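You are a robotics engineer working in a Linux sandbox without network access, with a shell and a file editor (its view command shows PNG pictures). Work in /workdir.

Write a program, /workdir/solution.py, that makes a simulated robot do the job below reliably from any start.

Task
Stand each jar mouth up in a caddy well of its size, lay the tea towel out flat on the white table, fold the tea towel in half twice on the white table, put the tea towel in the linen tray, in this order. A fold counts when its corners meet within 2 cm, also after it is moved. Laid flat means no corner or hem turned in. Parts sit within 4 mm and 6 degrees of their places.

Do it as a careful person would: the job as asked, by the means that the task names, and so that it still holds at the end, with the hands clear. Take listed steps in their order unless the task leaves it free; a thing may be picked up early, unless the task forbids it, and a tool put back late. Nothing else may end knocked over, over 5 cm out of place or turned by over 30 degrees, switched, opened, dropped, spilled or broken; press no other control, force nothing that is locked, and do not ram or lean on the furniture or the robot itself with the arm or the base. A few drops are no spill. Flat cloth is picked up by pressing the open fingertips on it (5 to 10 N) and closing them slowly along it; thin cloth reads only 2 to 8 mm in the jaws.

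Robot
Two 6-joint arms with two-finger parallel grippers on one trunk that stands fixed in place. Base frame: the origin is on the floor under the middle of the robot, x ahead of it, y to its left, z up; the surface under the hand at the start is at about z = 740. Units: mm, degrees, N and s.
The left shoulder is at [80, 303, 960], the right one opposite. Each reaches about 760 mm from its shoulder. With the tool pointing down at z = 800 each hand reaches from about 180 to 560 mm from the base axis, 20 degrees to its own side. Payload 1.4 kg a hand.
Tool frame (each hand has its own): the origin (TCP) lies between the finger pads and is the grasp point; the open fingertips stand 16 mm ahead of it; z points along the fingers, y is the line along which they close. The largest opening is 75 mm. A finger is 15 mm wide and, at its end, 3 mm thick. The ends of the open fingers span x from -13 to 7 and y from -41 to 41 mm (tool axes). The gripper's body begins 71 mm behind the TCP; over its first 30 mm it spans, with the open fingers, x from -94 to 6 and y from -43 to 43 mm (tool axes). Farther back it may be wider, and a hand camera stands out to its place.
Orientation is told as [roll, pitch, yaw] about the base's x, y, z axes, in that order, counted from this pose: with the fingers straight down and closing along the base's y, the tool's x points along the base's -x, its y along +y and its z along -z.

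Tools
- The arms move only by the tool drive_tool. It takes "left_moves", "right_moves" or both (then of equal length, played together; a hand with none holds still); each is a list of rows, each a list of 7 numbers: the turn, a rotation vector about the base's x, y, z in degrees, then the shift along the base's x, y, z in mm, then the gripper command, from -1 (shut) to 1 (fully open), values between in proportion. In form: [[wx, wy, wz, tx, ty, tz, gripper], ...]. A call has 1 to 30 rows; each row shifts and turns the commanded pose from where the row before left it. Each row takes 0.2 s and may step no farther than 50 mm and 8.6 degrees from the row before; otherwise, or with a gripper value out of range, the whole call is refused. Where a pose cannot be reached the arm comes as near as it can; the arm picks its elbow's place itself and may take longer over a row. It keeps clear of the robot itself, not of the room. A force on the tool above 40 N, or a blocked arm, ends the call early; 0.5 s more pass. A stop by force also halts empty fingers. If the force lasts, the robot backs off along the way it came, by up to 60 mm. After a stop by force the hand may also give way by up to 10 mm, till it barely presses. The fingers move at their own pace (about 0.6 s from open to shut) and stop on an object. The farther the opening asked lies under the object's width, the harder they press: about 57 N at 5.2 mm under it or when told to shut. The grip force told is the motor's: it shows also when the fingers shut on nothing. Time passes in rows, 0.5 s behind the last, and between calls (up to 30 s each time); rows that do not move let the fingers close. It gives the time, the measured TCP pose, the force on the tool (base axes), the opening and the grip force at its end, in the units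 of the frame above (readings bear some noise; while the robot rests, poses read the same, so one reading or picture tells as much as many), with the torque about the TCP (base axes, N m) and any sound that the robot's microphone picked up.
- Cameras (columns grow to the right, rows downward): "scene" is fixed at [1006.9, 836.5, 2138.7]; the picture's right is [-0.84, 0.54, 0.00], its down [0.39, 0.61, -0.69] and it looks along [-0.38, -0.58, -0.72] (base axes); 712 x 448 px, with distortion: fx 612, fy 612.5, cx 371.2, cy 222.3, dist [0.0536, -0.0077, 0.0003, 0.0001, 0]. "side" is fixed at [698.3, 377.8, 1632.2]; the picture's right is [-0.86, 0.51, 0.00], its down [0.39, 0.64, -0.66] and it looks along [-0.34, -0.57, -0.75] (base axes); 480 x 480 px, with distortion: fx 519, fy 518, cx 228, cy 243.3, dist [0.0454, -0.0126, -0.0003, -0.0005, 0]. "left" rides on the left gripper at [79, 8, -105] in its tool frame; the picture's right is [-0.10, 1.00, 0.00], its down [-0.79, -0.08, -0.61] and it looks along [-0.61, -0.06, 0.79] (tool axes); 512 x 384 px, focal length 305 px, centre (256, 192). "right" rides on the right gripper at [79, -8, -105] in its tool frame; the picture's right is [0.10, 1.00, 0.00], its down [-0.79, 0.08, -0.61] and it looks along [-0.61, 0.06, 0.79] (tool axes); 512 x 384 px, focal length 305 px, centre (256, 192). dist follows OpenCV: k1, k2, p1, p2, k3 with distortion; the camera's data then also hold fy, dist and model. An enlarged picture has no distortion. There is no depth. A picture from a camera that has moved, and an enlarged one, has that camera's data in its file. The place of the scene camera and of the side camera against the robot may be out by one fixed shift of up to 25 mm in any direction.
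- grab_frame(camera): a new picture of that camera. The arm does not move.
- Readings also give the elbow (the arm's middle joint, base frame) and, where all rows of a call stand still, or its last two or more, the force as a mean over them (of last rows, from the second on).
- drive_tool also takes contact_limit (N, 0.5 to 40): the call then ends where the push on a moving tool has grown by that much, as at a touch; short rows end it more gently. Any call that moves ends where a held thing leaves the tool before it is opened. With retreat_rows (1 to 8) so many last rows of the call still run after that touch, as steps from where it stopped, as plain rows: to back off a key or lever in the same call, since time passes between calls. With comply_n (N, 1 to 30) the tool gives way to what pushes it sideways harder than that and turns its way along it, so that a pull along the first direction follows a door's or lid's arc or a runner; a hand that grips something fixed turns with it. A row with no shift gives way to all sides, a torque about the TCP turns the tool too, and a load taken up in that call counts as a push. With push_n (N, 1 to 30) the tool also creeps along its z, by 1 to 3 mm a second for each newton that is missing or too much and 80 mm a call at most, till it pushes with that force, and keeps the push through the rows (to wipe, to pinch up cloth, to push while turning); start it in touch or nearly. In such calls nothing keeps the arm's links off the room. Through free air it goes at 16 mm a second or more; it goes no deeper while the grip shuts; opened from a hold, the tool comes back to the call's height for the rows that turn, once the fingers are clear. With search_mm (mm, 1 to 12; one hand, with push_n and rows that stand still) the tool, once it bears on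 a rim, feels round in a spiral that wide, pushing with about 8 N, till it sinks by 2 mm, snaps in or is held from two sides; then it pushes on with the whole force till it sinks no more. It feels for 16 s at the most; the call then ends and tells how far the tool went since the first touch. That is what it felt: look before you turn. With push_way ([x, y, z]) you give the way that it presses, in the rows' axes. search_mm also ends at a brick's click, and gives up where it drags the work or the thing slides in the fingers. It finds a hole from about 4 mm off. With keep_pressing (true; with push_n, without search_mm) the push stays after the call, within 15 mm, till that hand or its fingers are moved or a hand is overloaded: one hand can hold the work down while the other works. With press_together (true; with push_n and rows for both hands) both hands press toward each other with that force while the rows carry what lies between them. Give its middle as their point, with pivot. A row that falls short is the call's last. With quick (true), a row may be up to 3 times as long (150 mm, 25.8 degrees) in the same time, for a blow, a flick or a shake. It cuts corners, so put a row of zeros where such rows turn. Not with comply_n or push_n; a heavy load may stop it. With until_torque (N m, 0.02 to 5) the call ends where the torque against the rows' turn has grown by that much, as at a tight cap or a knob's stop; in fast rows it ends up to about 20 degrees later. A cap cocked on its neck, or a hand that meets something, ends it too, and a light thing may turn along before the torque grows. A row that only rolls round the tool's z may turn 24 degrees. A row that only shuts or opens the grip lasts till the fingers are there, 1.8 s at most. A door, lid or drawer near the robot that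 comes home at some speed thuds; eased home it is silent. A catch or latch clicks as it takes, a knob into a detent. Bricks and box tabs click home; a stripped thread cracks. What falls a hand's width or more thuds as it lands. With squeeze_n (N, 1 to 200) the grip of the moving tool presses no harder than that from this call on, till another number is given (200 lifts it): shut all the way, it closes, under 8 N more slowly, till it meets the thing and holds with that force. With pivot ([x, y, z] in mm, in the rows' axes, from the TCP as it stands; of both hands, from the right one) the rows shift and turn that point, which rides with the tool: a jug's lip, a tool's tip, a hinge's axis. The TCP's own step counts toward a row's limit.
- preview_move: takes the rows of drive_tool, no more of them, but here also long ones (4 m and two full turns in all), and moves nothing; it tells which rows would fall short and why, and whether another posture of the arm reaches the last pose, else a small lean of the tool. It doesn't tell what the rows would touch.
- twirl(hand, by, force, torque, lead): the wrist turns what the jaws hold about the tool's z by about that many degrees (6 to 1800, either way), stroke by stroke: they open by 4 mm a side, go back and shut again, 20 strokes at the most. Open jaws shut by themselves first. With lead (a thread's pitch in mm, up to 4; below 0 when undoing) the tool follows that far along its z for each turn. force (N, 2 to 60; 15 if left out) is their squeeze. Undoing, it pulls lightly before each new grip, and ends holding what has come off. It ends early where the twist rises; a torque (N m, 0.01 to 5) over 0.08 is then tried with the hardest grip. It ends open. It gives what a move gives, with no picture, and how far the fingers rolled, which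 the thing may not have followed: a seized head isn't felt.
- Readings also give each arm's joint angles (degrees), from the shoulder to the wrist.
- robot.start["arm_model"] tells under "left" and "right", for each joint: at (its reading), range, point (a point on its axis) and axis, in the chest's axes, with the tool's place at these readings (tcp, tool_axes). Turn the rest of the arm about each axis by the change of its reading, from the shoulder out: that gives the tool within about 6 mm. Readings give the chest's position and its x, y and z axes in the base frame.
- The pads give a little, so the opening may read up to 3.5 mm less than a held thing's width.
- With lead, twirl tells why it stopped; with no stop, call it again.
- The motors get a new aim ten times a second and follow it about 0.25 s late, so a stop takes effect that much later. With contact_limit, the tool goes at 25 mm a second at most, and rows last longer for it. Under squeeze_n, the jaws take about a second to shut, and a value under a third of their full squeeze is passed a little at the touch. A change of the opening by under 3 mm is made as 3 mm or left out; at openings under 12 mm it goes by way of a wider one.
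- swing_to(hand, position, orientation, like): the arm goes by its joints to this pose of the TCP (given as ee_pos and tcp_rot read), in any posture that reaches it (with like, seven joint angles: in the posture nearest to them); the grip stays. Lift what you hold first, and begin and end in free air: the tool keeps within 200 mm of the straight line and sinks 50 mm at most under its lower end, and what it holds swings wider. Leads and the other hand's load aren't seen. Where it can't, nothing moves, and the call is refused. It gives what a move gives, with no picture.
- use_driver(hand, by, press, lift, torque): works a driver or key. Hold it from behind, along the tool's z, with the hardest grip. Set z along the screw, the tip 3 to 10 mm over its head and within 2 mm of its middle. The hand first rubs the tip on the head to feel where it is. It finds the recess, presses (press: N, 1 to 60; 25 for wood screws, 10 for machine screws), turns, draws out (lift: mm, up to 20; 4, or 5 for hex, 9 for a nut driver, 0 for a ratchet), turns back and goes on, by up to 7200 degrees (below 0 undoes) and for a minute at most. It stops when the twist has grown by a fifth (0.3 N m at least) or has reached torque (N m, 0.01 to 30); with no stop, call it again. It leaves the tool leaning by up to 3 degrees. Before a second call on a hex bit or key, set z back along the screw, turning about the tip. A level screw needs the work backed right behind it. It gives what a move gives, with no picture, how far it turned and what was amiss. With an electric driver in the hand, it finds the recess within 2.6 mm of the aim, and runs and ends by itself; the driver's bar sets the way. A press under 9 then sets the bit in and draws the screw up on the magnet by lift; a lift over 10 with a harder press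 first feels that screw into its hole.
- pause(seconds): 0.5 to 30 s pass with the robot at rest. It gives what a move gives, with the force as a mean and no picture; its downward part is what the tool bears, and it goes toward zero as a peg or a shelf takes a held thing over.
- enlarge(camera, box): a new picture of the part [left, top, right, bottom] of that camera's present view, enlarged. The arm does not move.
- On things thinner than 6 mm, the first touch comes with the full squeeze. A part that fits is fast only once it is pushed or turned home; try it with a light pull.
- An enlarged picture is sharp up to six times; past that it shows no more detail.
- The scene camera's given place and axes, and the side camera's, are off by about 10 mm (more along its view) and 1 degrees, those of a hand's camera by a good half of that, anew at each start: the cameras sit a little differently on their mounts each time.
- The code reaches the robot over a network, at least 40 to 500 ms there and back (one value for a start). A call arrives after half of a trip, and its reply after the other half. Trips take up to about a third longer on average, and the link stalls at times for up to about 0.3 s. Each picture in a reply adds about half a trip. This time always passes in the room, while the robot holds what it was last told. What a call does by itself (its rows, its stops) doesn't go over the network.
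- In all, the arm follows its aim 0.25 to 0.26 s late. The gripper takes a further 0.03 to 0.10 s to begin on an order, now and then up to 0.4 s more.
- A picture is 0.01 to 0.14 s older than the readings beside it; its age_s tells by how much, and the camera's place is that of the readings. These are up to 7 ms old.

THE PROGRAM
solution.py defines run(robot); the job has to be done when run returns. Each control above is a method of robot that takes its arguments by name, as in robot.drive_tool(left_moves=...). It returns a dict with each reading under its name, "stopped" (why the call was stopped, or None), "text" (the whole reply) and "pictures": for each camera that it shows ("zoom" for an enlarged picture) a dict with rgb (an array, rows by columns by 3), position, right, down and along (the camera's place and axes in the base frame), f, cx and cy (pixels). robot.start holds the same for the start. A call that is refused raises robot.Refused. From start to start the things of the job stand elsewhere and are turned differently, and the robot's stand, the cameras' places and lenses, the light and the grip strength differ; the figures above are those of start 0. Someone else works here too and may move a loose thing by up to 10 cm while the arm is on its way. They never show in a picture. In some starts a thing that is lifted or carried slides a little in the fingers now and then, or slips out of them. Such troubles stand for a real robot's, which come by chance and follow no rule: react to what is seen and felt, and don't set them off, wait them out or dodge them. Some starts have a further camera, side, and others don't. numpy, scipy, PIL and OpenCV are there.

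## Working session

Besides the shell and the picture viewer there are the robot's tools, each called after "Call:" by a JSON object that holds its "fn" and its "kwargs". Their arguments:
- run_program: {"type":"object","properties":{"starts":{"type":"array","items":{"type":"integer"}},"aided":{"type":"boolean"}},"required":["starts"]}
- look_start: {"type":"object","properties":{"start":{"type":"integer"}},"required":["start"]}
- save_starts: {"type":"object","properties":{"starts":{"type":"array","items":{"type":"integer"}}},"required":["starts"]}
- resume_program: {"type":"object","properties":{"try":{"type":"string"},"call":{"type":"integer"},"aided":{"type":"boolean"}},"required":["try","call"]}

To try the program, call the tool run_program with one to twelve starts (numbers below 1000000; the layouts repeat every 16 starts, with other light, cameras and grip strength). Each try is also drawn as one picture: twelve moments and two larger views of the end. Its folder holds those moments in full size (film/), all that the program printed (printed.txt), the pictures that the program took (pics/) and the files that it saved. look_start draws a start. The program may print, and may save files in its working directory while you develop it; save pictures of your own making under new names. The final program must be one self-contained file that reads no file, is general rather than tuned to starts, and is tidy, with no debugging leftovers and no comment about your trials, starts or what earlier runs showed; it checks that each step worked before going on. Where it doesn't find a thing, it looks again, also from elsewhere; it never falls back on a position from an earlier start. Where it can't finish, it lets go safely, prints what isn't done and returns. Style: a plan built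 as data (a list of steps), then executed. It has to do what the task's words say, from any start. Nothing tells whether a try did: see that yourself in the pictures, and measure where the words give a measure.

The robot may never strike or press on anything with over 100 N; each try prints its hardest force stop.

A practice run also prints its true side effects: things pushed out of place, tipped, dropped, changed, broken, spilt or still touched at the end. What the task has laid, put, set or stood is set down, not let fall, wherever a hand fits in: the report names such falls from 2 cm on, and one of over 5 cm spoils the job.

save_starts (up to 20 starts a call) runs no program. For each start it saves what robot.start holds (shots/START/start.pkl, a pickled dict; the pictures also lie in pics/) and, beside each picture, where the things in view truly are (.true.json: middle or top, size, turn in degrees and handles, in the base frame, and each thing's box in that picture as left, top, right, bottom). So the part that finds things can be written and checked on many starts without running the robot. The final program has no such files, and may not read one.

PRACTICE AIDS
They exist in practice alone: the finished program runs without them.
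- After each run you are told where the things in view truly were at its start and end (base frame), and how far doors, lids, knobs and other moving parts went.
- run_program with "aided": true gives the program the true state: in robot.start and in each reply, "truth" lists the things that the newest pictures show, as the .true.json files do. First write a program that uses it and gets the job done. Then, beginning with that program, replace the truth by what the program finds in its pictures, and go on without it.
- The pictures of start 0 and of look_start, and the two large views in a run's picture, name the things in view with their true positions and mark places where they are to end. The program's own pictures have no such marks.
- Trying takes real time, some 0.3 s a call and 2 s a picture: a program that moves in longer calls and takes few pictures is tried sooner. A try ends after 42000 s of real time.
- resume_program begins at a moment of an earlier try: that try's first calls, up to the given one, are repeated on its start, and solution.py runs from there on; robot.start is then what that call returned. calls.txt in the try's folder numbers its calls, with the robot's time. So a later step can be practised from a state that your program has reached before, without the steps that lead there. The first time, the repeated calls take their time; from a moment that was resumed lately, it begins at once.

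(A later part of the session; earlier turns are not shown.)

View /workdir/view/a.png

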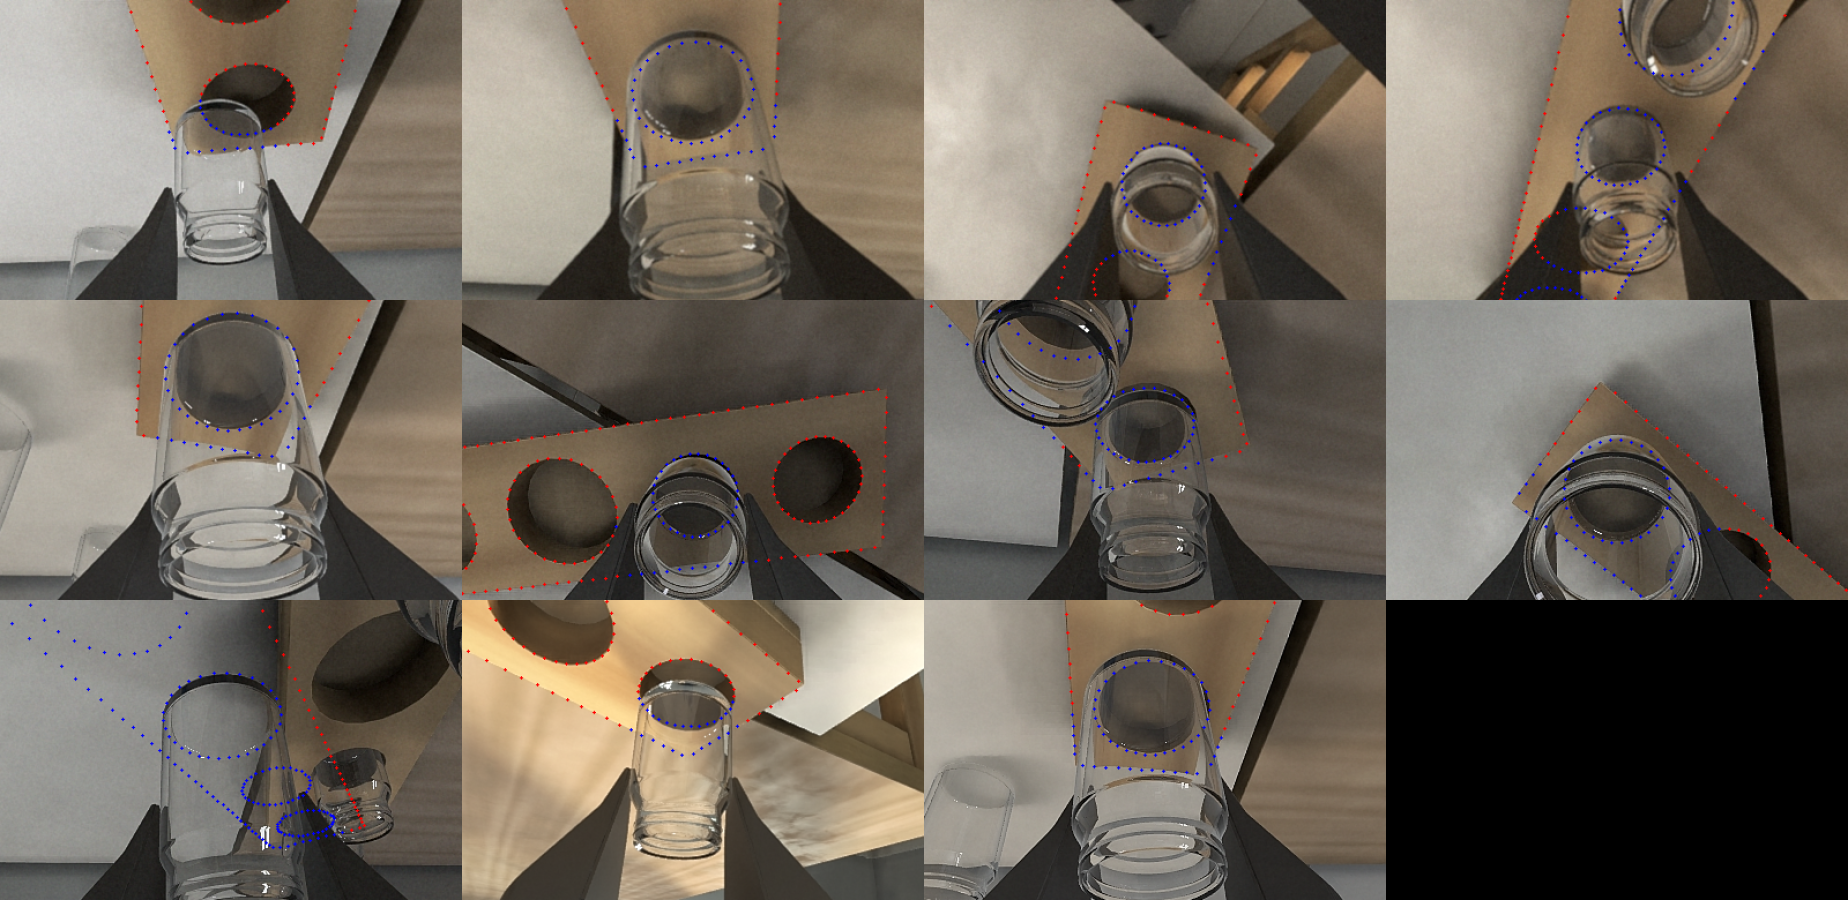

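```bash
cd /workdir/dev && python3 - <<'E'
import lg
L=lg.load('007_start2',False)
for i in range(62,74):
    n,k,r=L[i]; t=r.get('truth') or []
    print(i,n,len(k.get('left_moves',[])),[(x['name'][:14],x.get('centre'),x.get('yaw')) for x in t if 'jar' in x['name']][:3])
print(L[72][2]['truth'][0]); print([x for x in L[0][2]['truth'] if 'towel' in x['name']])
E
```

```text
62 drive_tool 2 [('jar caddy', [388.0, 342.0, 757.0], 92.0), ('small washed j', [615.0, 170.0, 773.0], -111.0), ('small washed j', [284.0, 156.0, 773.0], 18.0)]
63 drive_tool 2 [('jar caddy', [388.0, 342.0, 757.0], 92.0), ('small washed j', [615.0, 170.0, 773.0], -111.0), ('small washed j', [284.0, 156.0, 773.0], 18.0)]
64 grab_frame 0 [('jar caddy', [388.0, 342.0, 757.0], 92.0), ('small washed j', [615.0, 170.0, 773.0], -111.0), ('small washed j', [284.0, 156.0, 773.0], 18.0)]
65 drive_tool 7 [('jar caddy', [388.0, 342.0, 757.0], 92.0), ('small washed j', [608.0, 170.0, 802.0], -111.0), ('small washed j', [284.0, 156.0, 773.0], 18.0)]
66 drive_tool 16 [('jar caddy', [386.0, 350.0, 757.0], 95.0), ('small washed j', [505.0, 340.0, 808.0], -93.0), ('small washed j', [284.0, 156.0, 773.0], 18.0)]
67 drive_tool 4 [('jar caddy', [386.0, 350.0, 757.0], 95.0), ('small washed j', [505.0, 344.0, 807.0], -93.0), ('small washed j', [284.0, 156.0, 773.0], 18.0)]
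68 drive_tool 2 [('jar caddy', [386.0, 350.0, 757.0], 95.0), ('small washed j', [505.0, 347.0, 807.0], -92.0), ('small washed j', [284.0, 156.0, 773.0], 18.0)]
69 drive_tool 2 [('jar caddy', [386.0, 350.0, 757.0], 95.0), ('small washed j', [504.0, 347.0, 810.0], -92.0), ('small washed j', [284.0, 156.0, 773.0], 18.0)]
70 drive_tool 2 [('jar caddy', [386.0, 350.0, 757.0], 95.0), ('small washed j', [506.0, 346.0, 811.0], -92.0), ('small washed j', [284.0, 156.0, 773.0], 18.0)]
71 drive_tool 2 [('jar caddy', [386.0, 350.0, 757.0], 95.0), ('small washed j', [509.0, 346.0, 813.0], -92.0), ('small washed j', [284.0, 156.0, 773.0], 18.0)]
72 grab_frame 0 [('jar caddy', [386.0, 350.0, 757.0], 95.0), ('small washed j', [510.0, 347.0, 813.0], -92.0), ('small washed j', [284.0, 156.0, 773.0], 18.0)]
73 drive_tool 4 [('jar caddy', [386.0, 350.0, 757.0], 95.0), ('small washed j', [503.0, 346.0, 809.0], -92.0), ('small washed j', [284.0, 156.0, 773.0], 18.0)]
{'name': 'jar caddy', 'centre': [386.0, 350.0, 757.0], 'size': [80.0, 286.0, 34.0], 'yaw': 95.0, 'tilt': 0, 'foot_top_z': [740.0, 774.0]}
[{'name': 'tea towel', 'centre': [504.0, -32.0, 761.0], 'corners': [[428.0, -138.0, 760.0], [460.0, -153.0, 765.0], [610.0, 37.0, 752.0], [564.0, 114.0, 741.0]], 'top_z': 801.0, 'own_corners': [[509.0, 8.0, 741.0], [428.0, -138.0, 760.0], [465.0, -54.0, 798.0], [590.0, 75.0, 741.0]], 'lies_open': 0.24}]
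```

```bash
cd /workdir && cat > src/62_jar_move.py <<'E'
# --------------------------------------------------------------------------------- moving the jars

CARRY_Z = CADDY_TOP + 14
ENTRY_TILT = 13 * DEG


def straight(arm, start, goal):
    """A joint path along which the tool goes straight from one posture to another."""
    (here, axes), (there, goal_axes) = arm.forward(start), arm.forward(goal)
    shares = np.linspace(0, 1, int(norm(there - here) / 10) + 3)[:, None]
    return arm.inverse(here + shares * (there - here), from_rotvec(shares * to_rotvec(goal_axes @ axes.T)) @ axes)


class JarMove:
    """Takes one jar from the table to its well."""

    def __init__(self, station, transfer):
        self.station, self.rig, self.room = station, station.rig, station.room
        self.plan, self.arm, self.jar, self.kind = transfer, transfer.arm, transfer.jar, transfer.jar.kind
        self.camera = station.cameras[self.arm.name]
        self.foot_in_tool = self.axes_in_tool = None

    @property
    def foot(self):
        position, tool = self.arm.pose
        return position + tool @ self.foot_in_tool

    def holding(self, foot, yaw, tilt=np.zeros(3)):
        """Joint angles that bring the held jar's foot to a place, its top leaning along `tilt`."""
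        tool = attitude(yaw, self.plan.lean)
        tool = from_rotvec(np.cross(tool @ self.axes_in_tool[:, 2], unit(UP + tilt))) @ tool
        return self.arm.inverse(foot - tool @ self.foot_in_tool, tool)

    def gaps(self, joints):
        """Distance from the arm and the held jar to all but the caddy and the tray."""
        position, tool = self.arm.forward(joints)
        beads = self.foot_in_tool + np.outer([0.1, 0.5, 0.8], self.kind.height * self.axes_in_tool[:, 2])
        beads = position[..., None, :] + beads @ np.swapaxes(tool, -1, -2)
        low = (self.jar, self.room.caddy, self.room.tray)
        return np.minimum(self.station.clearance(self.arm, joints, self.arm.width, low),
                          self.room.free_space(beads, low).min(axis=-1) - self.kind.radius)

    def move(self, goal, speed=0.3, within=None, rest=1):
        self.rig.follow({self.arm: straight(self.arm, self.arm.joints, goal)}, speed, rest=rest)
        if within:
            self.rig.settle({self.arm: goal}, within, FINGERTIP if self.foot_in_tool is None else self.foot_in_tool)

    def sight_jar(self, foot, axes, spreads):
        foot, axes, clarity = measure_jar(self.station.look(self.camera), self.kind, foot, axes, spreads)
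        if clarity < 0.3:
            raise Trouble(f"a {self.kind.name} jar is not where it should be")
        return foot, axes

    def sight_in_hand(self, foot, axes, shift, turn):
        if abs(self.arm.width - 2 * self.kind.radius + 1.5) > 4:
            raise Trouble(f"the fingers do not hold the {self.kind.name} jar")
        foot, axes = self.sight_jar(foot, axes, [shift, 1, shift, 0.3 * DEG, turn, 0])
        position, tool = self.arm.pose
        return (foot - position) @ tool, tool.T @ axes

    def pick(self):
        arm, foot, axes = self.arm, self.jar.foot, turn_about(2, self.plan.pick_yaw)

        def grip(rise):
            return jar_grip(arm, self.kind, foot + rise * UP, self.plan.pick_yaw, self.plan.lean)

        self.station.park(self.rig.other(arm))
        arm.opening = jar_opening(self.kind, 10)
        self.station.travel(arm, grip(JAR_HOVER), rest=2)
        foot, _ = self.sight_jar(foot, axes, [5, 5, 2.5, 0, 0, 0])
        self.move(grip(48), within=3)
        self.move(grip(0), within=2.5)
        foot, _ = self.sight_jar(foot, axes, [3, 3, 2, 0, 0, 0])
        self.rig.settle({arm: grip(0)}, 2)
        self.rig.set_jaws({arm: 2 * self.kind.radius - 14})
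        foot += axes[:, 1] * ((arm.pose[0] - foot) @ axes[:, 1]) / 2
        self.foot_in_tool, self.axes_in_tool = self.sight_in_hand(foot, axes, 1.5, 0.3 * DEG)

    def check_grip(self):
        """Notes it if the jar has slid in the fingers; tells whether it has."""
        foot, axes = self.sight_in_hand(self.foot, self.arm.pose[1] @ self.axes_in_tool, 3, 4 * DEG)
        slid = norm(foot - self.foot_in_tool) > 2.5
        if slid:
            self.foot_in_tool, self.axes_in_tool = foot, axes
        return slid

    def carry(self, goal):
        """Takes the jar to above a place, round the other jars and over them only if it must."""
        arm, random = self.arm, self.station.random
        start = np.append(self.foot[:2], self.plan.pick_yaw + wrap(bearing(np.cross(arm.pose[1][:, 1], UP)) - self.plan.pick_yaw))
        direct = np.linspace(start, np.append(goal[:2], self.plan.place_yaw), 4)
        ways = [direct + np.pad(random.normal(0, spread, (2, 3)) * [1, 1, 0.004], ((1, 1), (0, 0)))
                for spread in np.linspace(0, 130, 150)]
        for z, way in itertools.product((CARRY_Z, CARRY_Z + 45, CARRY_Z + 85), ways):
            way = resample(way, np.arange(4), np.linspace(0, 3, 46))
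            feet = at_height(way, z)
            path = self.holding(feet, way[:, 2])
            gaps = self.gaps(path)
            needed = np.minimum(gaps[0] + 0.1 * norm(feet - feet[0]), gaps[-1] + 0.1 * norm(feet - feet[-1]))
            if (arm.slack(path) > -2 * DEG).all() and (gaps > np.minimum(needed - 2, 14)).all():
                self.move(path[0], within=4)
                self.rig.follow({arm: path}, speed=0.45, rest=2)
                return
        raise Trouble(f"there is no clear way for the {self.kind.name} jar")

    def lookout(self):
        """The place near its well at which the held jar lets the camera see most of the caddy."""
        feet = at_height(self.plan.goal, CARRY_Z) + square_steps(100, 20)
        joints = self.holding(feet, np.full(len(feet), self.plan.place_yaw))
        eyes, axes = self.arm.camera(joints)
        points, normals, _ = caddy_edges(self.room.caddy)
        shown = self.camera.clear_of_fingers(points, (eyes, axes)) & ~behind_jar(eyes, points, self.kind, feet)
        for jar in self.room.jars:
            shown &= ~behind_jar(eyes, points, jar.kind, jar.foot) | (jar is self.jar)
        evidence = np.linalg.eigvalsh(np.einsum("fp,pi,pj->fij", shown, normals[:, :2], normals[:, :2]))[:, 0]
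        usable = (self.gaps(joints) > 15) & (self.arm.slack(joints) > 0)
        return feet[(np.minimum(evidence, 16) * usable - 0.05 * norm(feet - self.plan.goal)).argmax()]

    def sight_well(self):
        """Where the mouth of the well lies for this arm."""
        mouth = at_height(well_foot(self.room.caddy, self.plan.well), CADDY_TOP)
        jars = [Jar(self.kind, self.foot) if jar is self.jar else jar for jar in self.room.jars]
        change, clarity = measure_caddy(self.station.look(self.camera), self.room.caddy, jars, mouth,
                                        [8, 8, 2, 0.25 * DEG, 0.25 * DEG, 2 * DEG])
        if clarity < 0.38:
            raise Trouble("the caddy is not where it was")
        return mouth + change[:3]

    def twist_to(self, start, goal, tilts, turns):
        """Slides the jar while twisting it to and fro, which undoes the friction at the well's rim."""
        shares = np.linspace(0, 1, 8 * turns + 1)[1:]
        yaws = self.plan.place_yaw + 5 * DEG * np.sin(2 * np.pi * turns * shares)
        feet, tilts = (first + np.outer(shares, last - first) for first, last in ((start, goal), tilts))
        self.rig.follow({self.arm: self.holding(feet, yaws, tilts)}, speed=0.45)

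    def enter(self, mouth):
        """Dips the low edge of the tilted jar into the well, slides it to the wall and rights it."""
        ways, yaw = heading(self.plan.place_yaw + np.arange(8) * np.pi / 4), self.plan.place_yaw
        joints = np.array([self.holding(mouth + step * ways - 6 * UP, np.full(8, yaw), ENTRY_TILT * ways)
                           for step in (-7, 3)])
        merit = np.minimum(self.gaps(joints), 12 + 4 * self.arm.slack(joints) / DEG).min(axis=0).clip(max=12)
        way = ways[(merit + 3 * abs(ways @ heading(yaw + np.pi / 2)) + self.station.random.random(8)).argmax()]
        tilt, upright = ENTRY_TILT * way, np.zeros(3)
        self.move(self.holding(mouth - 7 * way + 13 * UP, yaw, tilt), 0.5, within=2.5)
        dipped, at_wall, sunk = (mouth + step * way - depth * UP for step, depth in ((-5, 6), (5, 9), (3, 15)))
        self.move(self.holding(dipped, yaw, tilt), speed=0.15)
        self.twist_to(dipped, at_wall, (tilt, tilt), 1)
        self.twist_to(at_wall, sunk, (tilt, upright), 2)
        for step in (None, way, -way):
            if step is not None:
                self.twist_to(sunk + 5 * np.cross(step, UP), at_height(mouth, sunk[2]) - 5 * step, (upright, upright), 2)
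            if self.foot[2] < mouth[2] - 9.5:
                return not self.check_grip() or self.foot[2] < mouth[2] - 9.5
        return False

    def seat(self, mouth):
        floor = mouth[2] - CADDY_TOP + WELL_FLOOR
        self.twist_to(self.foot, at_height(self.foot, floor - 4), np.zeros((2, 3)), 1)
        return self.foot[2] < floor + 5

    def release(self):
        arm = self.arm
        self.rig.follow({arm: [arm.joints]})
        self.rig.set_jaws({arm: jar_opening(self.kind, 8)})
        position, tool = arm.pose
        self.foot_in_tool = None
        self.move(arm.inverse(position + JAR_HOVER * UP, tool))


E
python3 - <<'E'
p='/workdir/src/60_jar_plan.py'; s=open(p).read()
s=s.replace("JAR_HOVER, WELL_FLOOR = 65.0, TABLE_Z + 6","JAR_HOVER, WELL_FLOOR = 65.0, TABLE_Z + 10").replace("CADDY_TOP - WELL_FLOOR + 4)","CADDY_TOP - WELL_FLOOR + 7)")
open(p,'w').write(s)
p='/workdir/src/50_station.py'; s=open(p).read()
s=s.replace('''        pixels = camera.pixels(points, (eyes, axes))
        beside = abs(pixels[..., 0] - camera.centre[0])
        lowest = CLEAR_ROWS + np.where(beside < 55, 120, np.maximum(beside - 110, 0))
        seen = (beside < camera.centre[0] - margin) & (pixels[..., 1] > margin) & (pixels[..., 1] < lowest)
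''','''        seen = camera.clear_of_fingers(points, (eyes, axes), margin)
''').replace("CLEAR_ROWS = 150\n","")
open(p,'w').write(s)
p='/workdir/src/30_view.py'; s=open(p).read()
s=s.replace('''np.maximum(local[..., 2:], 1.0)

''','''np.maximum(local[..., 2:], 1.0)

    def clear_of_fingers(self, points, pose, margin=15):
        """Which points a hand's camera shows past its own fingers."""
        column, row = np.moveaxis(self.pixels(points, pose), -1, 0)
        beside = abs(column - self.centre[0])
        lowest = 150 + np.where(beside < 55, 120, np.maximum(beside - 110, 0))
        return (beside < self.centre[0] - margin) & (row > margin) & (row < lowest)

''',1)
open(p,'w').write(s)
E
cat > dev/x_jars.py <<'E'
def truth_map(st,robot):
    tt=[t for t in robot.known.values() if t['name']=='white table'][0]; T=Landmark.table([*tt['top'][:2],tt['yaw']*DEG])
    return lambda p: st.room.table.to_room(T.to_own(np.array(p,float)))
def jar_truth(robot,st,m):
    f=truth_map(st,robot); js=robot.thing('washed'); c=robot.known['jar caddy']
    if not js: return None
    t=min(js,key=lambda t:norm(f(t['centre'])-m.arm.pose[0])); C=Landmark.caddy([*c['centre'][:2],(c['yaw']+90)*DEG])
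    return ((C.to_own(np.array(t['centre']))-[WELL_PLACES[m.plan.well or 0],0,m.kind.height/2+774])@C.axes.T).round(),t['tilt'],c['centre'][:2],c['yaw']
def experiment(robot):
    st=Station(robot)
    trace('measure_jar',lambda r,v,k,f,*a:((r[0]-f).round(1),round(float(r[2]),2)) if norm(r[0]-f)>2.5 or r[2]<.4 else ...)
    trace('measure_caddy',lambda r,*a:(r[0][:3].round(1),round(float(r[1]),2)))
    trace('twist_to',lambda r,m,*a:((m.foot-m.mouth).round(),jar_truth(robot,st,m),m.arm.force),JarMove)
    views=survey(st)
    save(st,'survey'); rng=np.random.default_rng(startno())
    while any(j.well is None for j in st.room.jars):
        t=JarPlanner(st).next_transfer(); say('PLAN',t.jar.kind.name,t.jar.foot,t.well,t.arm.name,np.array([t.lean,t.pick_yaw,t.place_yaw])/DEG,t.merit)
        m=JarMove(st,t); arm=m.arm; m.pick(); say('picked',arm.width,arm.grip_force,m.foot_in_tool)
        if t.well is None:
            m.carry(t.goal); m.move(m.holding(t.goal-3*UP,t.place_yaw),rest=2); t.jar.foot=at_height(m.foot,TABLE_Z); m.release(); continue
        lo=m.lookout(); m.carry(lo); say('lookout',lo-t.goal)
        m.mouth=mouth=m.sight_well(); m.check_grip(); m.carry(mouth)
        for k in range(5):
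            err=4*heading(rng.uniform(0,6.3))*(k==0)
            ok=m.enter(mouth+err); say('ENTER',k,err,ok)
            if ok and k: break
            m.twist_to(m.foot,at_height(m.foot,CARRY_Z),np.zeros((2,3)),1); m.check_grip()
            if not ok: m.carry(lo); m.mouth=mouth=m.sight_well(); m.carry(mouth)
        say('SEAT',m.seat(mouth))
        m.release(); t.jar.foot,t.jar.well=t.goal,t.well; st.look(m.camera); say('RELEASED',jar_truth(robot,st,m))
    st.park(); save(st,'jars')
E
python3 build.py x_jars.py && cd dev && timeout 550 python3 fake.py 7; tail -30 /tmp/fake_start7/out.txt | cut -c1-200
```

```text
1807 lines
[47 68s r11 c13] SAVED survey after call 47
[47 68s r12 c13] PLAN large [334.31  52.91 740.  ] 3 left [ 20.   -42.01  17.05] 17.0
[50 75s r12 c14] measure_jar (array([ 2.4, -2.1, -4. ]), 0.33)
[53 78s r12 c14] measure_jar (array([ 1.5, -2. ,  0.8]), 0.3)
[56 78s r12 c14] measure_jar (array([-0. ,  0.1, -0.1]), 0.31)
[56 78s r12 c14] picked 55.0 0.0 [21.32 -0.2  58.38]
[58 85s r12 c14] lookout [-40.  40.  38.]
[59 85s r13 c14] measure_caddy (array([ 0.9,  0.1, -0.7]), 0.4)
Traceback (most recent call last):
  File "/workdir/solution.py", line 1764, in run
    try: experiment(SPY)
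         ~~~~~~~~~~^^^^^
  File "/workdir/solution.py", line 1797, in experiment
    m.mouth=mouth=m.sight_well(); m.check_grip(); m.carry(mouth)
                                  ~~~~~~~~~~~~^^
  File "/workdir/solution.py", line 1643, in check_grip
    foot, axes = self.sight_in_hand(self.foot, self.arm.pose[1] @ self.axes_in_tool, 3, 4 * DEG)
                 ~~~~~~~~~~~~~~~~~~^^^^^^^^^^^^^^^^^^^^^^^^^^^^^^^^^^^^^^^^^^^^^^^^^^^^^^^^^^^^^
  File "/workdir/solution.py", line 1618, in sight_in_hand
    raise Trouble(f"the fingers do not hold the {self.kind.name} jar")
sol.Trouble: the fingers do not hold the large jar

[59 85s r13 c14] END maxrss 187
```

```bash
cd /workdir && cat dev/fake.py
```

```text
"""Smoke test: a kinematic stand-in robot that draws only the caddy."""
import sys,os,runpy,pickle,numpy as np,cv2
sys.path.insert(0,'/workdir/dev'); import sol,truth,t14
from scipy.spatial.transform import Rotation
class R:
    class Refused(Exception): pass
    def __init__(s,n):
        s.start=pickle.load(open(f'/workdir/shots/{n}/start.pkl','rb')); s.start['truth']=truth.things(n); s.r={k:v for k,v in s.start.items() if k!='pictures'}
        s.arms={h:sol.Arm(h,s.r) for h in('left','right')}; s.pose={h:a.forward(a.read) for h,a in s.arms.items()}
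        s.room=t14.fake_station(n).room; s.r['text']=''
        c=s.start['truth'][0]; s.cad=sol.Landmark.caddy([*c['centre'][:2],np.radians(c['yaw']+90)])
    def drive_tool(s,**k):
        for h in s.arms:
            p,R_=s.pose[h]
            for row in k.get(h+'_moves',[]):
                assert np.linalg.norm(row[:3])<=8.6 and np.linalg.norm(row[3:6])<=50,row
                p=p+row[3:6]; R_=sol.from_rotvec(np.radians(row[:3]))@R_; s.r[h+'_width']=(row[6]+1)*37.5; s.r['time']+=.2
            for j in s.room.jars:
                if np.linalg.norm((j.foot-p)[:2])<15: s.r[h+'_width']=max(s.r[h+'_width'],2*j.kind.radius-1)
            s.pose[h]=p,R_; s.r[h+'_ee_pos']=p; s.r[h+'_tcp_rot']=Rotation.from_matrix(R_@np.diag([-1,1,-1])).as_euler('xyz',degrees=True)
        return dict(s.r)
    def enlarge(s,camera,box=None):
        P=dict(s.start['pictures'][camera]); H,W=P['rgb'].shape[:2]; P.pop('dist',0)
        if camera in s.arms:
            p,R_=s.pose[camera]; a,b=sol.CAMERA_MOUNT[camera]; P['position']=p+R_@a; P['right'],P['down'],P['along']=(R_@b).T
        if box:
            z=min(W/(box[2]-box[0]),H/(box[3]-box[1])); P['f']*=z; P['cx']=W/2+(P['cx']-(box[0]+box[2])/2)*z; P['cy']=H/2+(P['cy']-(box[1]+box[3])/2)*z
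        im=np.full((H,W,3),120,np.uint8)
        def poly(X,c):
            d=(X-P['position'])@np.array([P['right'],P['down'],P['along']]).T
            if d[:,2].min()>10: cv2.fillPoly(im,[((d[:,:2]/d[:,2:]*P['f']+[P['cx']-.5,P['cy']-.5])*16).astype(np.int32)],c,cv2.LINE_AA,4)
        def line(X,c,w):
            d=(X-P['position'])@np.array([P['right'],P['down'],P['along']]).T
            if d[:,2].min()>10: cv2.polylines(im,[((d[:,:2]/d[:,2:]*P['f']+[P['cx']-.5,P['cy']-.5])*16).astype(np.int32)],True,c,max(1,int(w*P['f']/d[:,2].mean())),cv2.LINE_AA,4)
        for u in np.linspace(-465,465,7)[:-1]:
            for v in np.linspace(-290,290,5)[:-1]: poly(s.room.table.to_room(np.array([[u,v,740],[u+155,v,740],[u+155,v+145,740],[u,v+145,740]])),(210,210,210))
        line(s.room.tray.corners-[0,0,10],(60,60,60),12)
        poly(s.cad.corners,(210,160,90))
        for j in s.room.jars:
            for z,r in j.kind.rings: line(j.foot+sol.at_height(r*sol.heading(np.arange(0,6.28,.2)),z),(90,90,90),.7)
        for X in s.cad.outlines[0].points.reshape(4,-1,3): poly(s.cad.to_room(X),(90,70,40))
        P['rgb']=im; return {'pictures':{('zoom' if box else camera):P},'stopped':None}
    grab_frame=enlarge
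    def swing_to(s,**k): return dict(s.r)
    pause=swing_to
os.makedirs('/tmp/fake_start'+sys.argv[1],exist_ok=True); os.chdir('/tmp/fake_start'+sys.argv[1])
G=runpy.run_path('/workdir/solution.py'); G['FRICTION_LAG'][:]=1e-6; G['FRICTION_PER_LOAD'][:]=0; G['SAG_PER_LOAD'][:]=0; G['GEAR_PLAY'][:]=0; G['run'](R(int(sys.argv[1])))
```

```bash
cd /workdir && python3 - <<'E'
p='/workdir/dev/fake.py'; s=open(p).read()
s=s.replace('''                if np.linalg.norm((j.foot-p)[:2])<15: s.r[h+'_width']=max(s.r[h+'_width'],2*j.kind.radius-1)''','''                if abs(s.r[h+'_width']-(2*j.kind.radius-14))<.1: s.r[h+'_width']=2*j.kind.radius-1''')
s=s.replace("G['run'](R(","g=G['run'].__globals__; mj=g['measure_jar']; g['measure_jar']=lambda v,k,f,a,sp:(mj(v,k,f,a,sp) and f,a,.5); mc=g['measure_caddy']; g['measure_caddy']=lambda *a:(mc(*a)[0],.5); G['run'](R(")
open(p,'w').write(s)
E
cd dev && timeout 550 python3 fake.py 7; tail -22 /tmp/fake_start7/out.txt | cut -c1-160
```

```text
[131 169s r15 c18] twist_to (array([-4.,  3., -9.]), (array([ 127., -133.,  -34.]), 0, [360.0, 380.0], -68.0), array([-0.3, -1.4,  0.5]))
[132 172s r15 c18] twist_to (array([ -2.,   2., -15.]), (array([ 127., -133.,  -34.]), 0, [360.0, 380.0], -68.0), array([-0.3, -1.4,  0.5]))
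[133 172s r15 c19] ENTER 1 [ 0. -0.  0.] True
[134 174s r15 c19] twist_to (array([ -2.,   2., -28.]), (array([ 127., -133.,  -34.]), 0, [360.0, 380.0], -68.0), array([-0.3, -1.4,  0.5]))
[134 174s r15 c19] SEAT True
[138 177s r15 c19] RELEASED (array([ 127., -133.,  -34.]), 0, [360.0, 380.0], -68.0)
[138 177s r15 c19] PLAN large [554.06 121.66 740.  ] 2 left [ 20.   -19.85  15.75] 17.0
[145 182s r15 c19] picked 55.0 0.0 [21.23  0.   58.32]
[147 189s r15 c19] lookout [-20.  80.  38.]
[148 189s r16 c19] measure_caddy (array([ 0. ,  0.6, -0.3]), 0.5)
[154 196s r16 c20] twist_to (array([ 3.,  5., -9.]), (array([  61., -160.,  -48.]), 0, [360.0, 380.0], -68.0), array([-0.3, -1.4,  0.5]))
[155 199s r16 c20] twist_to (array([  3.,   3., -15.]), (array([  61., -160.,  -48.]), 0, [360.0, 380.0], -68.0), array([-0.3, -1.4,  0.5]))
[156 199s r16 c20] ENTER 0 [4.   0.13 0.  ] True
[157 201s r16 c20] twist_to (array([ 3.,  3., 14.]), (array([  61., -160.,  -48.]), 0, [360.0, 380.0], -68.0), array([-0.3, -1.4,  0.5]))
[161 205s r16 c20] twist_to (array([ 1., -5., -9.]), (array([  61., -160.,  -48.]), 0, [360.0, 380.0], -68.0), array([-0.3, -1.4,  0.5]))
[162 209s r16 c20] twist_to (array([  1.,  -3., -15.]), (array([  61., -160.,  -48.]), 0, [360.0, 380.0], -68.0), array([-0.3, -1.4,  0.5]))
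[163 209s r16 c20] ENTER 1 [ 0. -0.  0.] True
[164 210s r16 c20] twist_to (array([  1.,  -3., -28.]), (array([  61., -160.,  -48.]), 0, [360.0, 380.0], -68.0), array([-0.3, -1.4,  0.5]))
[164 210s r16 c20] SEAT True
[168 213s r16 c20] RELEASED (array([  61., -160.,  -48.]), 0, [360.0, 380.0], -68.0)
[169 216s r16 c20] SAVED jars after call 169
[169 216s r16 c20] END maxrss 187
```

Call:
{"fn": "run_program", "kwargs": {"starts": [2,7,11,12,13,14], "aided": true}}

```text
start 2: the program ran to its end; ended at 373 s after 175 calls; force stops 0; side effects: none; picture: runs/008_start2/film.png
truly, at the start (base frame, mm): jar caddy middle [388.0, 342.0, 757.0], turned 92.0 degrees; small washed jar middle [615.0, 170.0, 773.0], turned -111.0 degrees; small washed jar middle [284.0, 156.0, 773.0], turned 18.0 degrees; large washed jar middle [714.0, 223.0, 787.0], turned -6.0 degrees; large washed jar middle [373.0, 167.0, 787.0], turned 144.0 degrees; tea towel middle [504.0, -32.0, 761.0], its own corners [[509.0, 8.0, 741.0], [428.0, -138.0, 760.0], [465.0, -54.0, 798.0], [590.0, 75.0, 741.0]], 24% lying open; white table top [492.0, -35.0, 740.0], turned 90.0 degrees; tray top [392.0, -355.0, 744.0], turned -90.0 degrees; linen tray middle [392.0, -355.0, 752.0], turned -90.0 degrees
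truly, at the end (base frame, mm): jar caddy middle [388.0, 338.0, 757.0], turned 93.0 degrees; small washed jar middle [497.0, 343.0, 783.0], turned -91.0 degrees; small washed jar middle [242.0, 240.0, 773.0], turned 16.0 degrees; large washed jar middle [365.0, 338.0, 797.0], turned 41.0 degrees; large washed jar middle [286.0, 334.0, 797.0], turned 167.0 degrees; tea towel middle [504.0, -32.0, 761.0], its own corners [[509.0, 8.0, 741.0], [428.0, -138.0, 760.0], [465.0, -54.0, 798.0], [590.0, 75.0, 741.0]], 24% lying open; white table top [492.0, -35.0, 740.0], turned 90.0 degrees; tray top [392.0, -355.0, 744.0], turned -90.0 degrees; linen tray middle [392.0, -355.0, 752.0], turned -90.0 degrees

start 7: the program ran to its end; ended at 285 s after 153 calls; force stops 0; side effects: none; picture: runs/008_start7/film.png
truly, at the start (base frame, mm): jar caddy middle [360.0, 380.0, 757.0], turned -68.0 degrees; small washed jar middle [442.0, 229.0, 773.0], turned 63.0 degrees; small washed jar middle [265.0, 150.0, 773.0], turned -115.0 degrees; large washed jar middle [555.0, 117.0, 787.0], turned -155.0 degrees; large washed jar middle [334.0, 50.0, 787.0], turned 82.0 degrees; tea towel middle [494.0, -107.0, 763.0], its own corners [[516.0, -93.0, 741.0], [402.0, -201.0, 763.0], [466.0, -108.0, 798.0], [593.0, -44.0, 741.0]], 23% lying open; white table top [492.0, -85.0, 740.0], turned 90.0 degrees; tray top [392.0, -405.0, 744.0], turned -90.0 degrees; linen tray middle [392.0, -405.0, 752.0], turned -90.0 degrees
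truly, at the end (base frame, mm): jar caddy middle [351.0, 384.0, 757.0], turned -71.0 degrees; small washed jar middle [374.0, 244.0, 773.0], turned 64.0 degrees; small washed jar middle [247.0, 346.0, 783.0], turned -39.0 degrees; large washed jar middle [555.0, 117.0, 787.0], turned -155.0 degrees; large washed jar middle [446.0, 417.0, 797.0], turned 140.0 degrees; tea towel middle [494.0, -107.0, 763.0], its own corners [[516.0, -93.0, 741.0], [402.0, -201.0, 763.0], [466.0, -108.0, 798.0], [593.0, -44.0, 741.0]], 23% lying open; tray top [392.0, -405.0, 744.0], turned -90.0 degrees; linen tray middle [392.0, -405.0, 752.0], turned -90.0 degrees

start 11: the program ran to its end; ended at 465 s after 269 calls; force stops 0; side effects: none; picture: runs/008_start11/film.png
truly, at the start (base frame, mm): jar caddy middle [423.0, 720.0, 757.0], turned -101.0 degrees; small washed jar middle [590.0, 592.0, 773.0], turned 44.0 degrees; small washed jar middle [389.0, 367.0, 773.0], turned 124.0 degrees; large washed jar middle [483.0, 574.0, 787.0], turned -19.0 degrees; large washed jar middle [337.0, 562.0, 787.0], turned -5.0 degrees; tea towel middle [476.0, 243.0, 761.0], its own corners [[476.0, 262.0, 741.0], [484.0, 99.0, 770.0], [439.0, 230.0, 796.0], [493.0, 400.0, 742.0]], 25% lying open; white table top [542.0, 265.0, 740.0], turned 90.0 degrees; tray top [442.0, -55.0, 744.0], turned -90.0 degrees; linen tray middle [442.0, -55.0, 752.0], turned -90.0 degrees
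truly, at the end (base frame, mm): jar caddy middle [418.0, 707.0, 757.0], turned -106.0 degrees; small washed jar middle [313.0, 737.0, 783.0], turned 73.0 degrees; small washed jar middle [371.0, 719.0, 783.0], turned 114.0 degrees; large washed jar middle [517.0, 680.0, 797.0], turned -23.0 degrees; large washed jar middle [440.0, 701.0, 797.0], turned -33.0 degrees; tea towel middle [476.0, 243.0, 761.0], its own corners [[476.0, 262.0, 741.0], [484.0, 99.0, 770.0], [439.0, 230.0, 796.0], [493.0, 400.0, 742.0]], 25% lying open; white table top [542.0, 265.0, 740.0], turned 90.0 degrees; tray top [442.0, -55.0, 744.0], turned -90.0 degrees

start 12: the program ran to its end; ended at 372 s after 199 calls; force stops 0; side effects: none; picture: runs/008_start12/film.png
truly, at the start (base frame, mm): jar caddy middle [451.0, 399.0, 757.0], turned 128.0 degrees; small washed jar middle [354.0, 231.0, 773.0], turned -57.0 degrees; small washed jar middle [248.0, 309.0, 773.0], turned -132.0 degrees; large washed jar middle [596.0, 129.0, 787.0], turned 176.0 degrees; large washed jar middle [217.0, 225.0, 787.0], turned -168.0 degrees; tea towel middle [383.0, -74.0, 760.0], its own corners [[394.0, -41.0, 741.0], [314.0, -182.0, 764.0], [353.0, -101.0, 794.0], [453.0, 28.0, 741.0]], 23% lying open; white table top [442.0, -35.0, 740.0], turned 90.0 degrees; linen tray middle [342.0, -355.0, 752.0], turned -90.0 degrees
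truly, at the end (base frame, mm): jar caddy middle [444.0, 400.0, 757.0], turned 129.0 degrees; small washed jar middle [528.0, 470.0, 783.0], turned 14.0 degrees; small washed jar middle [481.0, 429.0, 783.0], turned 123.0 degrees; large washed jar middle [425.0, 385.0, 797.0], turned -153.0 degrees; large washed jar middle [366.0, 335.0, 797.0], turned -175.0 degrees; tea towel middle [383.0, -74.0, 760.0], its own corners [[394.0, -41.0, 741.0], [314.0, -182.0, 764.0], [353.0, -101.0, 794.0], [453.0, 28.0, 741.0]], 23% lying open; white table top [442.0, -35.0, 740.0], turned 90.0 degrees; tray top [342.0, -355.0, 744.0], turned -90.0 degrees; linen tray middle [342.0, -355.0, 752.0], turned -90.0 degrees

start 13: the program ran to its end; ended at 242 s after 137 calls; force stops 0; side effects: none; picture: runs/008_start13/film.png
truly, at the start (base frame, mm): jar caddy middle [608.0, -57.0, 757.0], turned -145.0 degrees; small washed jar middle [547.0, -184.0, 773.0], turned 82.0 degrees; small washed jar middle [411.0, -172.0, 773.0], turned -52.0 degrees; large washed jar middle [427.0, -33.0, 787.0], turned 143.0 degrees; large washed jar middle [275.0, -242.0, 787.0], turned -14.0 degrees; tea towel middle [332.0, -340.0, 761.0], its own corners [[343.0, -320.0, 741.0], [201.0, -398.0, 766.0], [316.0, -359.0, 786.0], [453.0, -282.0, 741.0]], 24% lying open; white table top [358.0, -408.0, 740.0], turned 45.0 degrees; tray top [61.0, -564.0, 744.0], turned -135.0 degrees; linen tray middle [61.0, -564.0, 752.0], turned -135.0 degrees
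truly, at the end (base frame, mm): jar caddy middle [606.0, -62.0, 757.0], turned -144.0 degrees; small washed jar middle [543.0, 28.0, 783.0], turned 99.0 degrees; small washed jar middle [411.0, -172.0, 773.0], turned -52.0 degrees; large washed jar middle [664.0, -145.0, 797.0], turned 115.0 degrees; large washed jar middle [275.0, -242.0, 787.0], turned -14.0 degrees; tea towel middle [332.0, -340.0, 761.0], its own corners [[343.0, -320.0, 741.0], [201.0, -398.0, 766.0], [316.0, -359.0, 786.0], [453.0, -282.0, 741.0]], 24% lying open; white table top [358.0, -408.0, 740.0], turned 45.0 degrees; tray top [61.0, -564.0, 744.0], turned -135.0 degrees; linen tray middle [61.0, -564.0, 752.0], turned -135.0 degrees

start 14: the program ran to its end; ended at 269 s after 138 calls; force stops 0; side effects: none; picture: runs/008_start14/film.png
truly, at the start (base frame, mm): jar caddy middle [445.0, 368.0, 757.0], turned -95.0 degrees; small washed jar middle [413.0, 204.0, 773.0], turned -124.0 degrees; small washed jar middle [320.0, 217.0, 773.0], turned -121.0 degrees; large washed jar middle [642.0, 230.0, 787.0], turned -140.0 degrees; large washed jar middle [315.0, 99.0, 787.0], turned 155.0 degrees; tea towel middle [394.0, -52.0, 760.0], its own corners [[412.0, -37.0, 741.0], [339.0, -176.0, 762.0], [375.0, -86.0, 785.0], [458.0, 71.0, 741.0]], 25% lying open; white table top [492.0, -35.0, 740.0], turned 90.0 degrees; tray top [392.0, -355.0, 744.0], turned -90.0 degrees; linen tray middle [392.0, -355.0, 752.0], turned -90.0 degrees
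truly, at the end (base frame, mm): jar caddy middle [444.0, 364.0, 757.0], turned -97.0 degrees; small washed jar middle [413.0, 204.0, 773.0], turned -124.0 degrees; small washed jar middle [335.0, 376.0, 783.0], turned -15.0 degrees; large washed jar middle [642.0, 230.0, 787.0], turned -140.0 degrees; large washed jar middle [544.0, 352.0, 797.0], turned -134.0 degrees; tea towel middle [394.0, -52.0, 760.0], its own corners [[412.0, -37.0, 741.0], [339.0, -176.0, 762.0], [375.0, -86.0, 785.0], [458.0, 71.0, 741.0]], 25% lying open; white table top [492.0, -35.0, 740.0], turned 90.0 degrees; tray top [392.0, -355.0, 744.0], turned -90.0 degrees; linen tray middle [392.0, -355.0, 752.0], turned -90.0 degrees; wall light leaflet middle [487.0, 180.0, 543.0], turned -90.0 degrees
```

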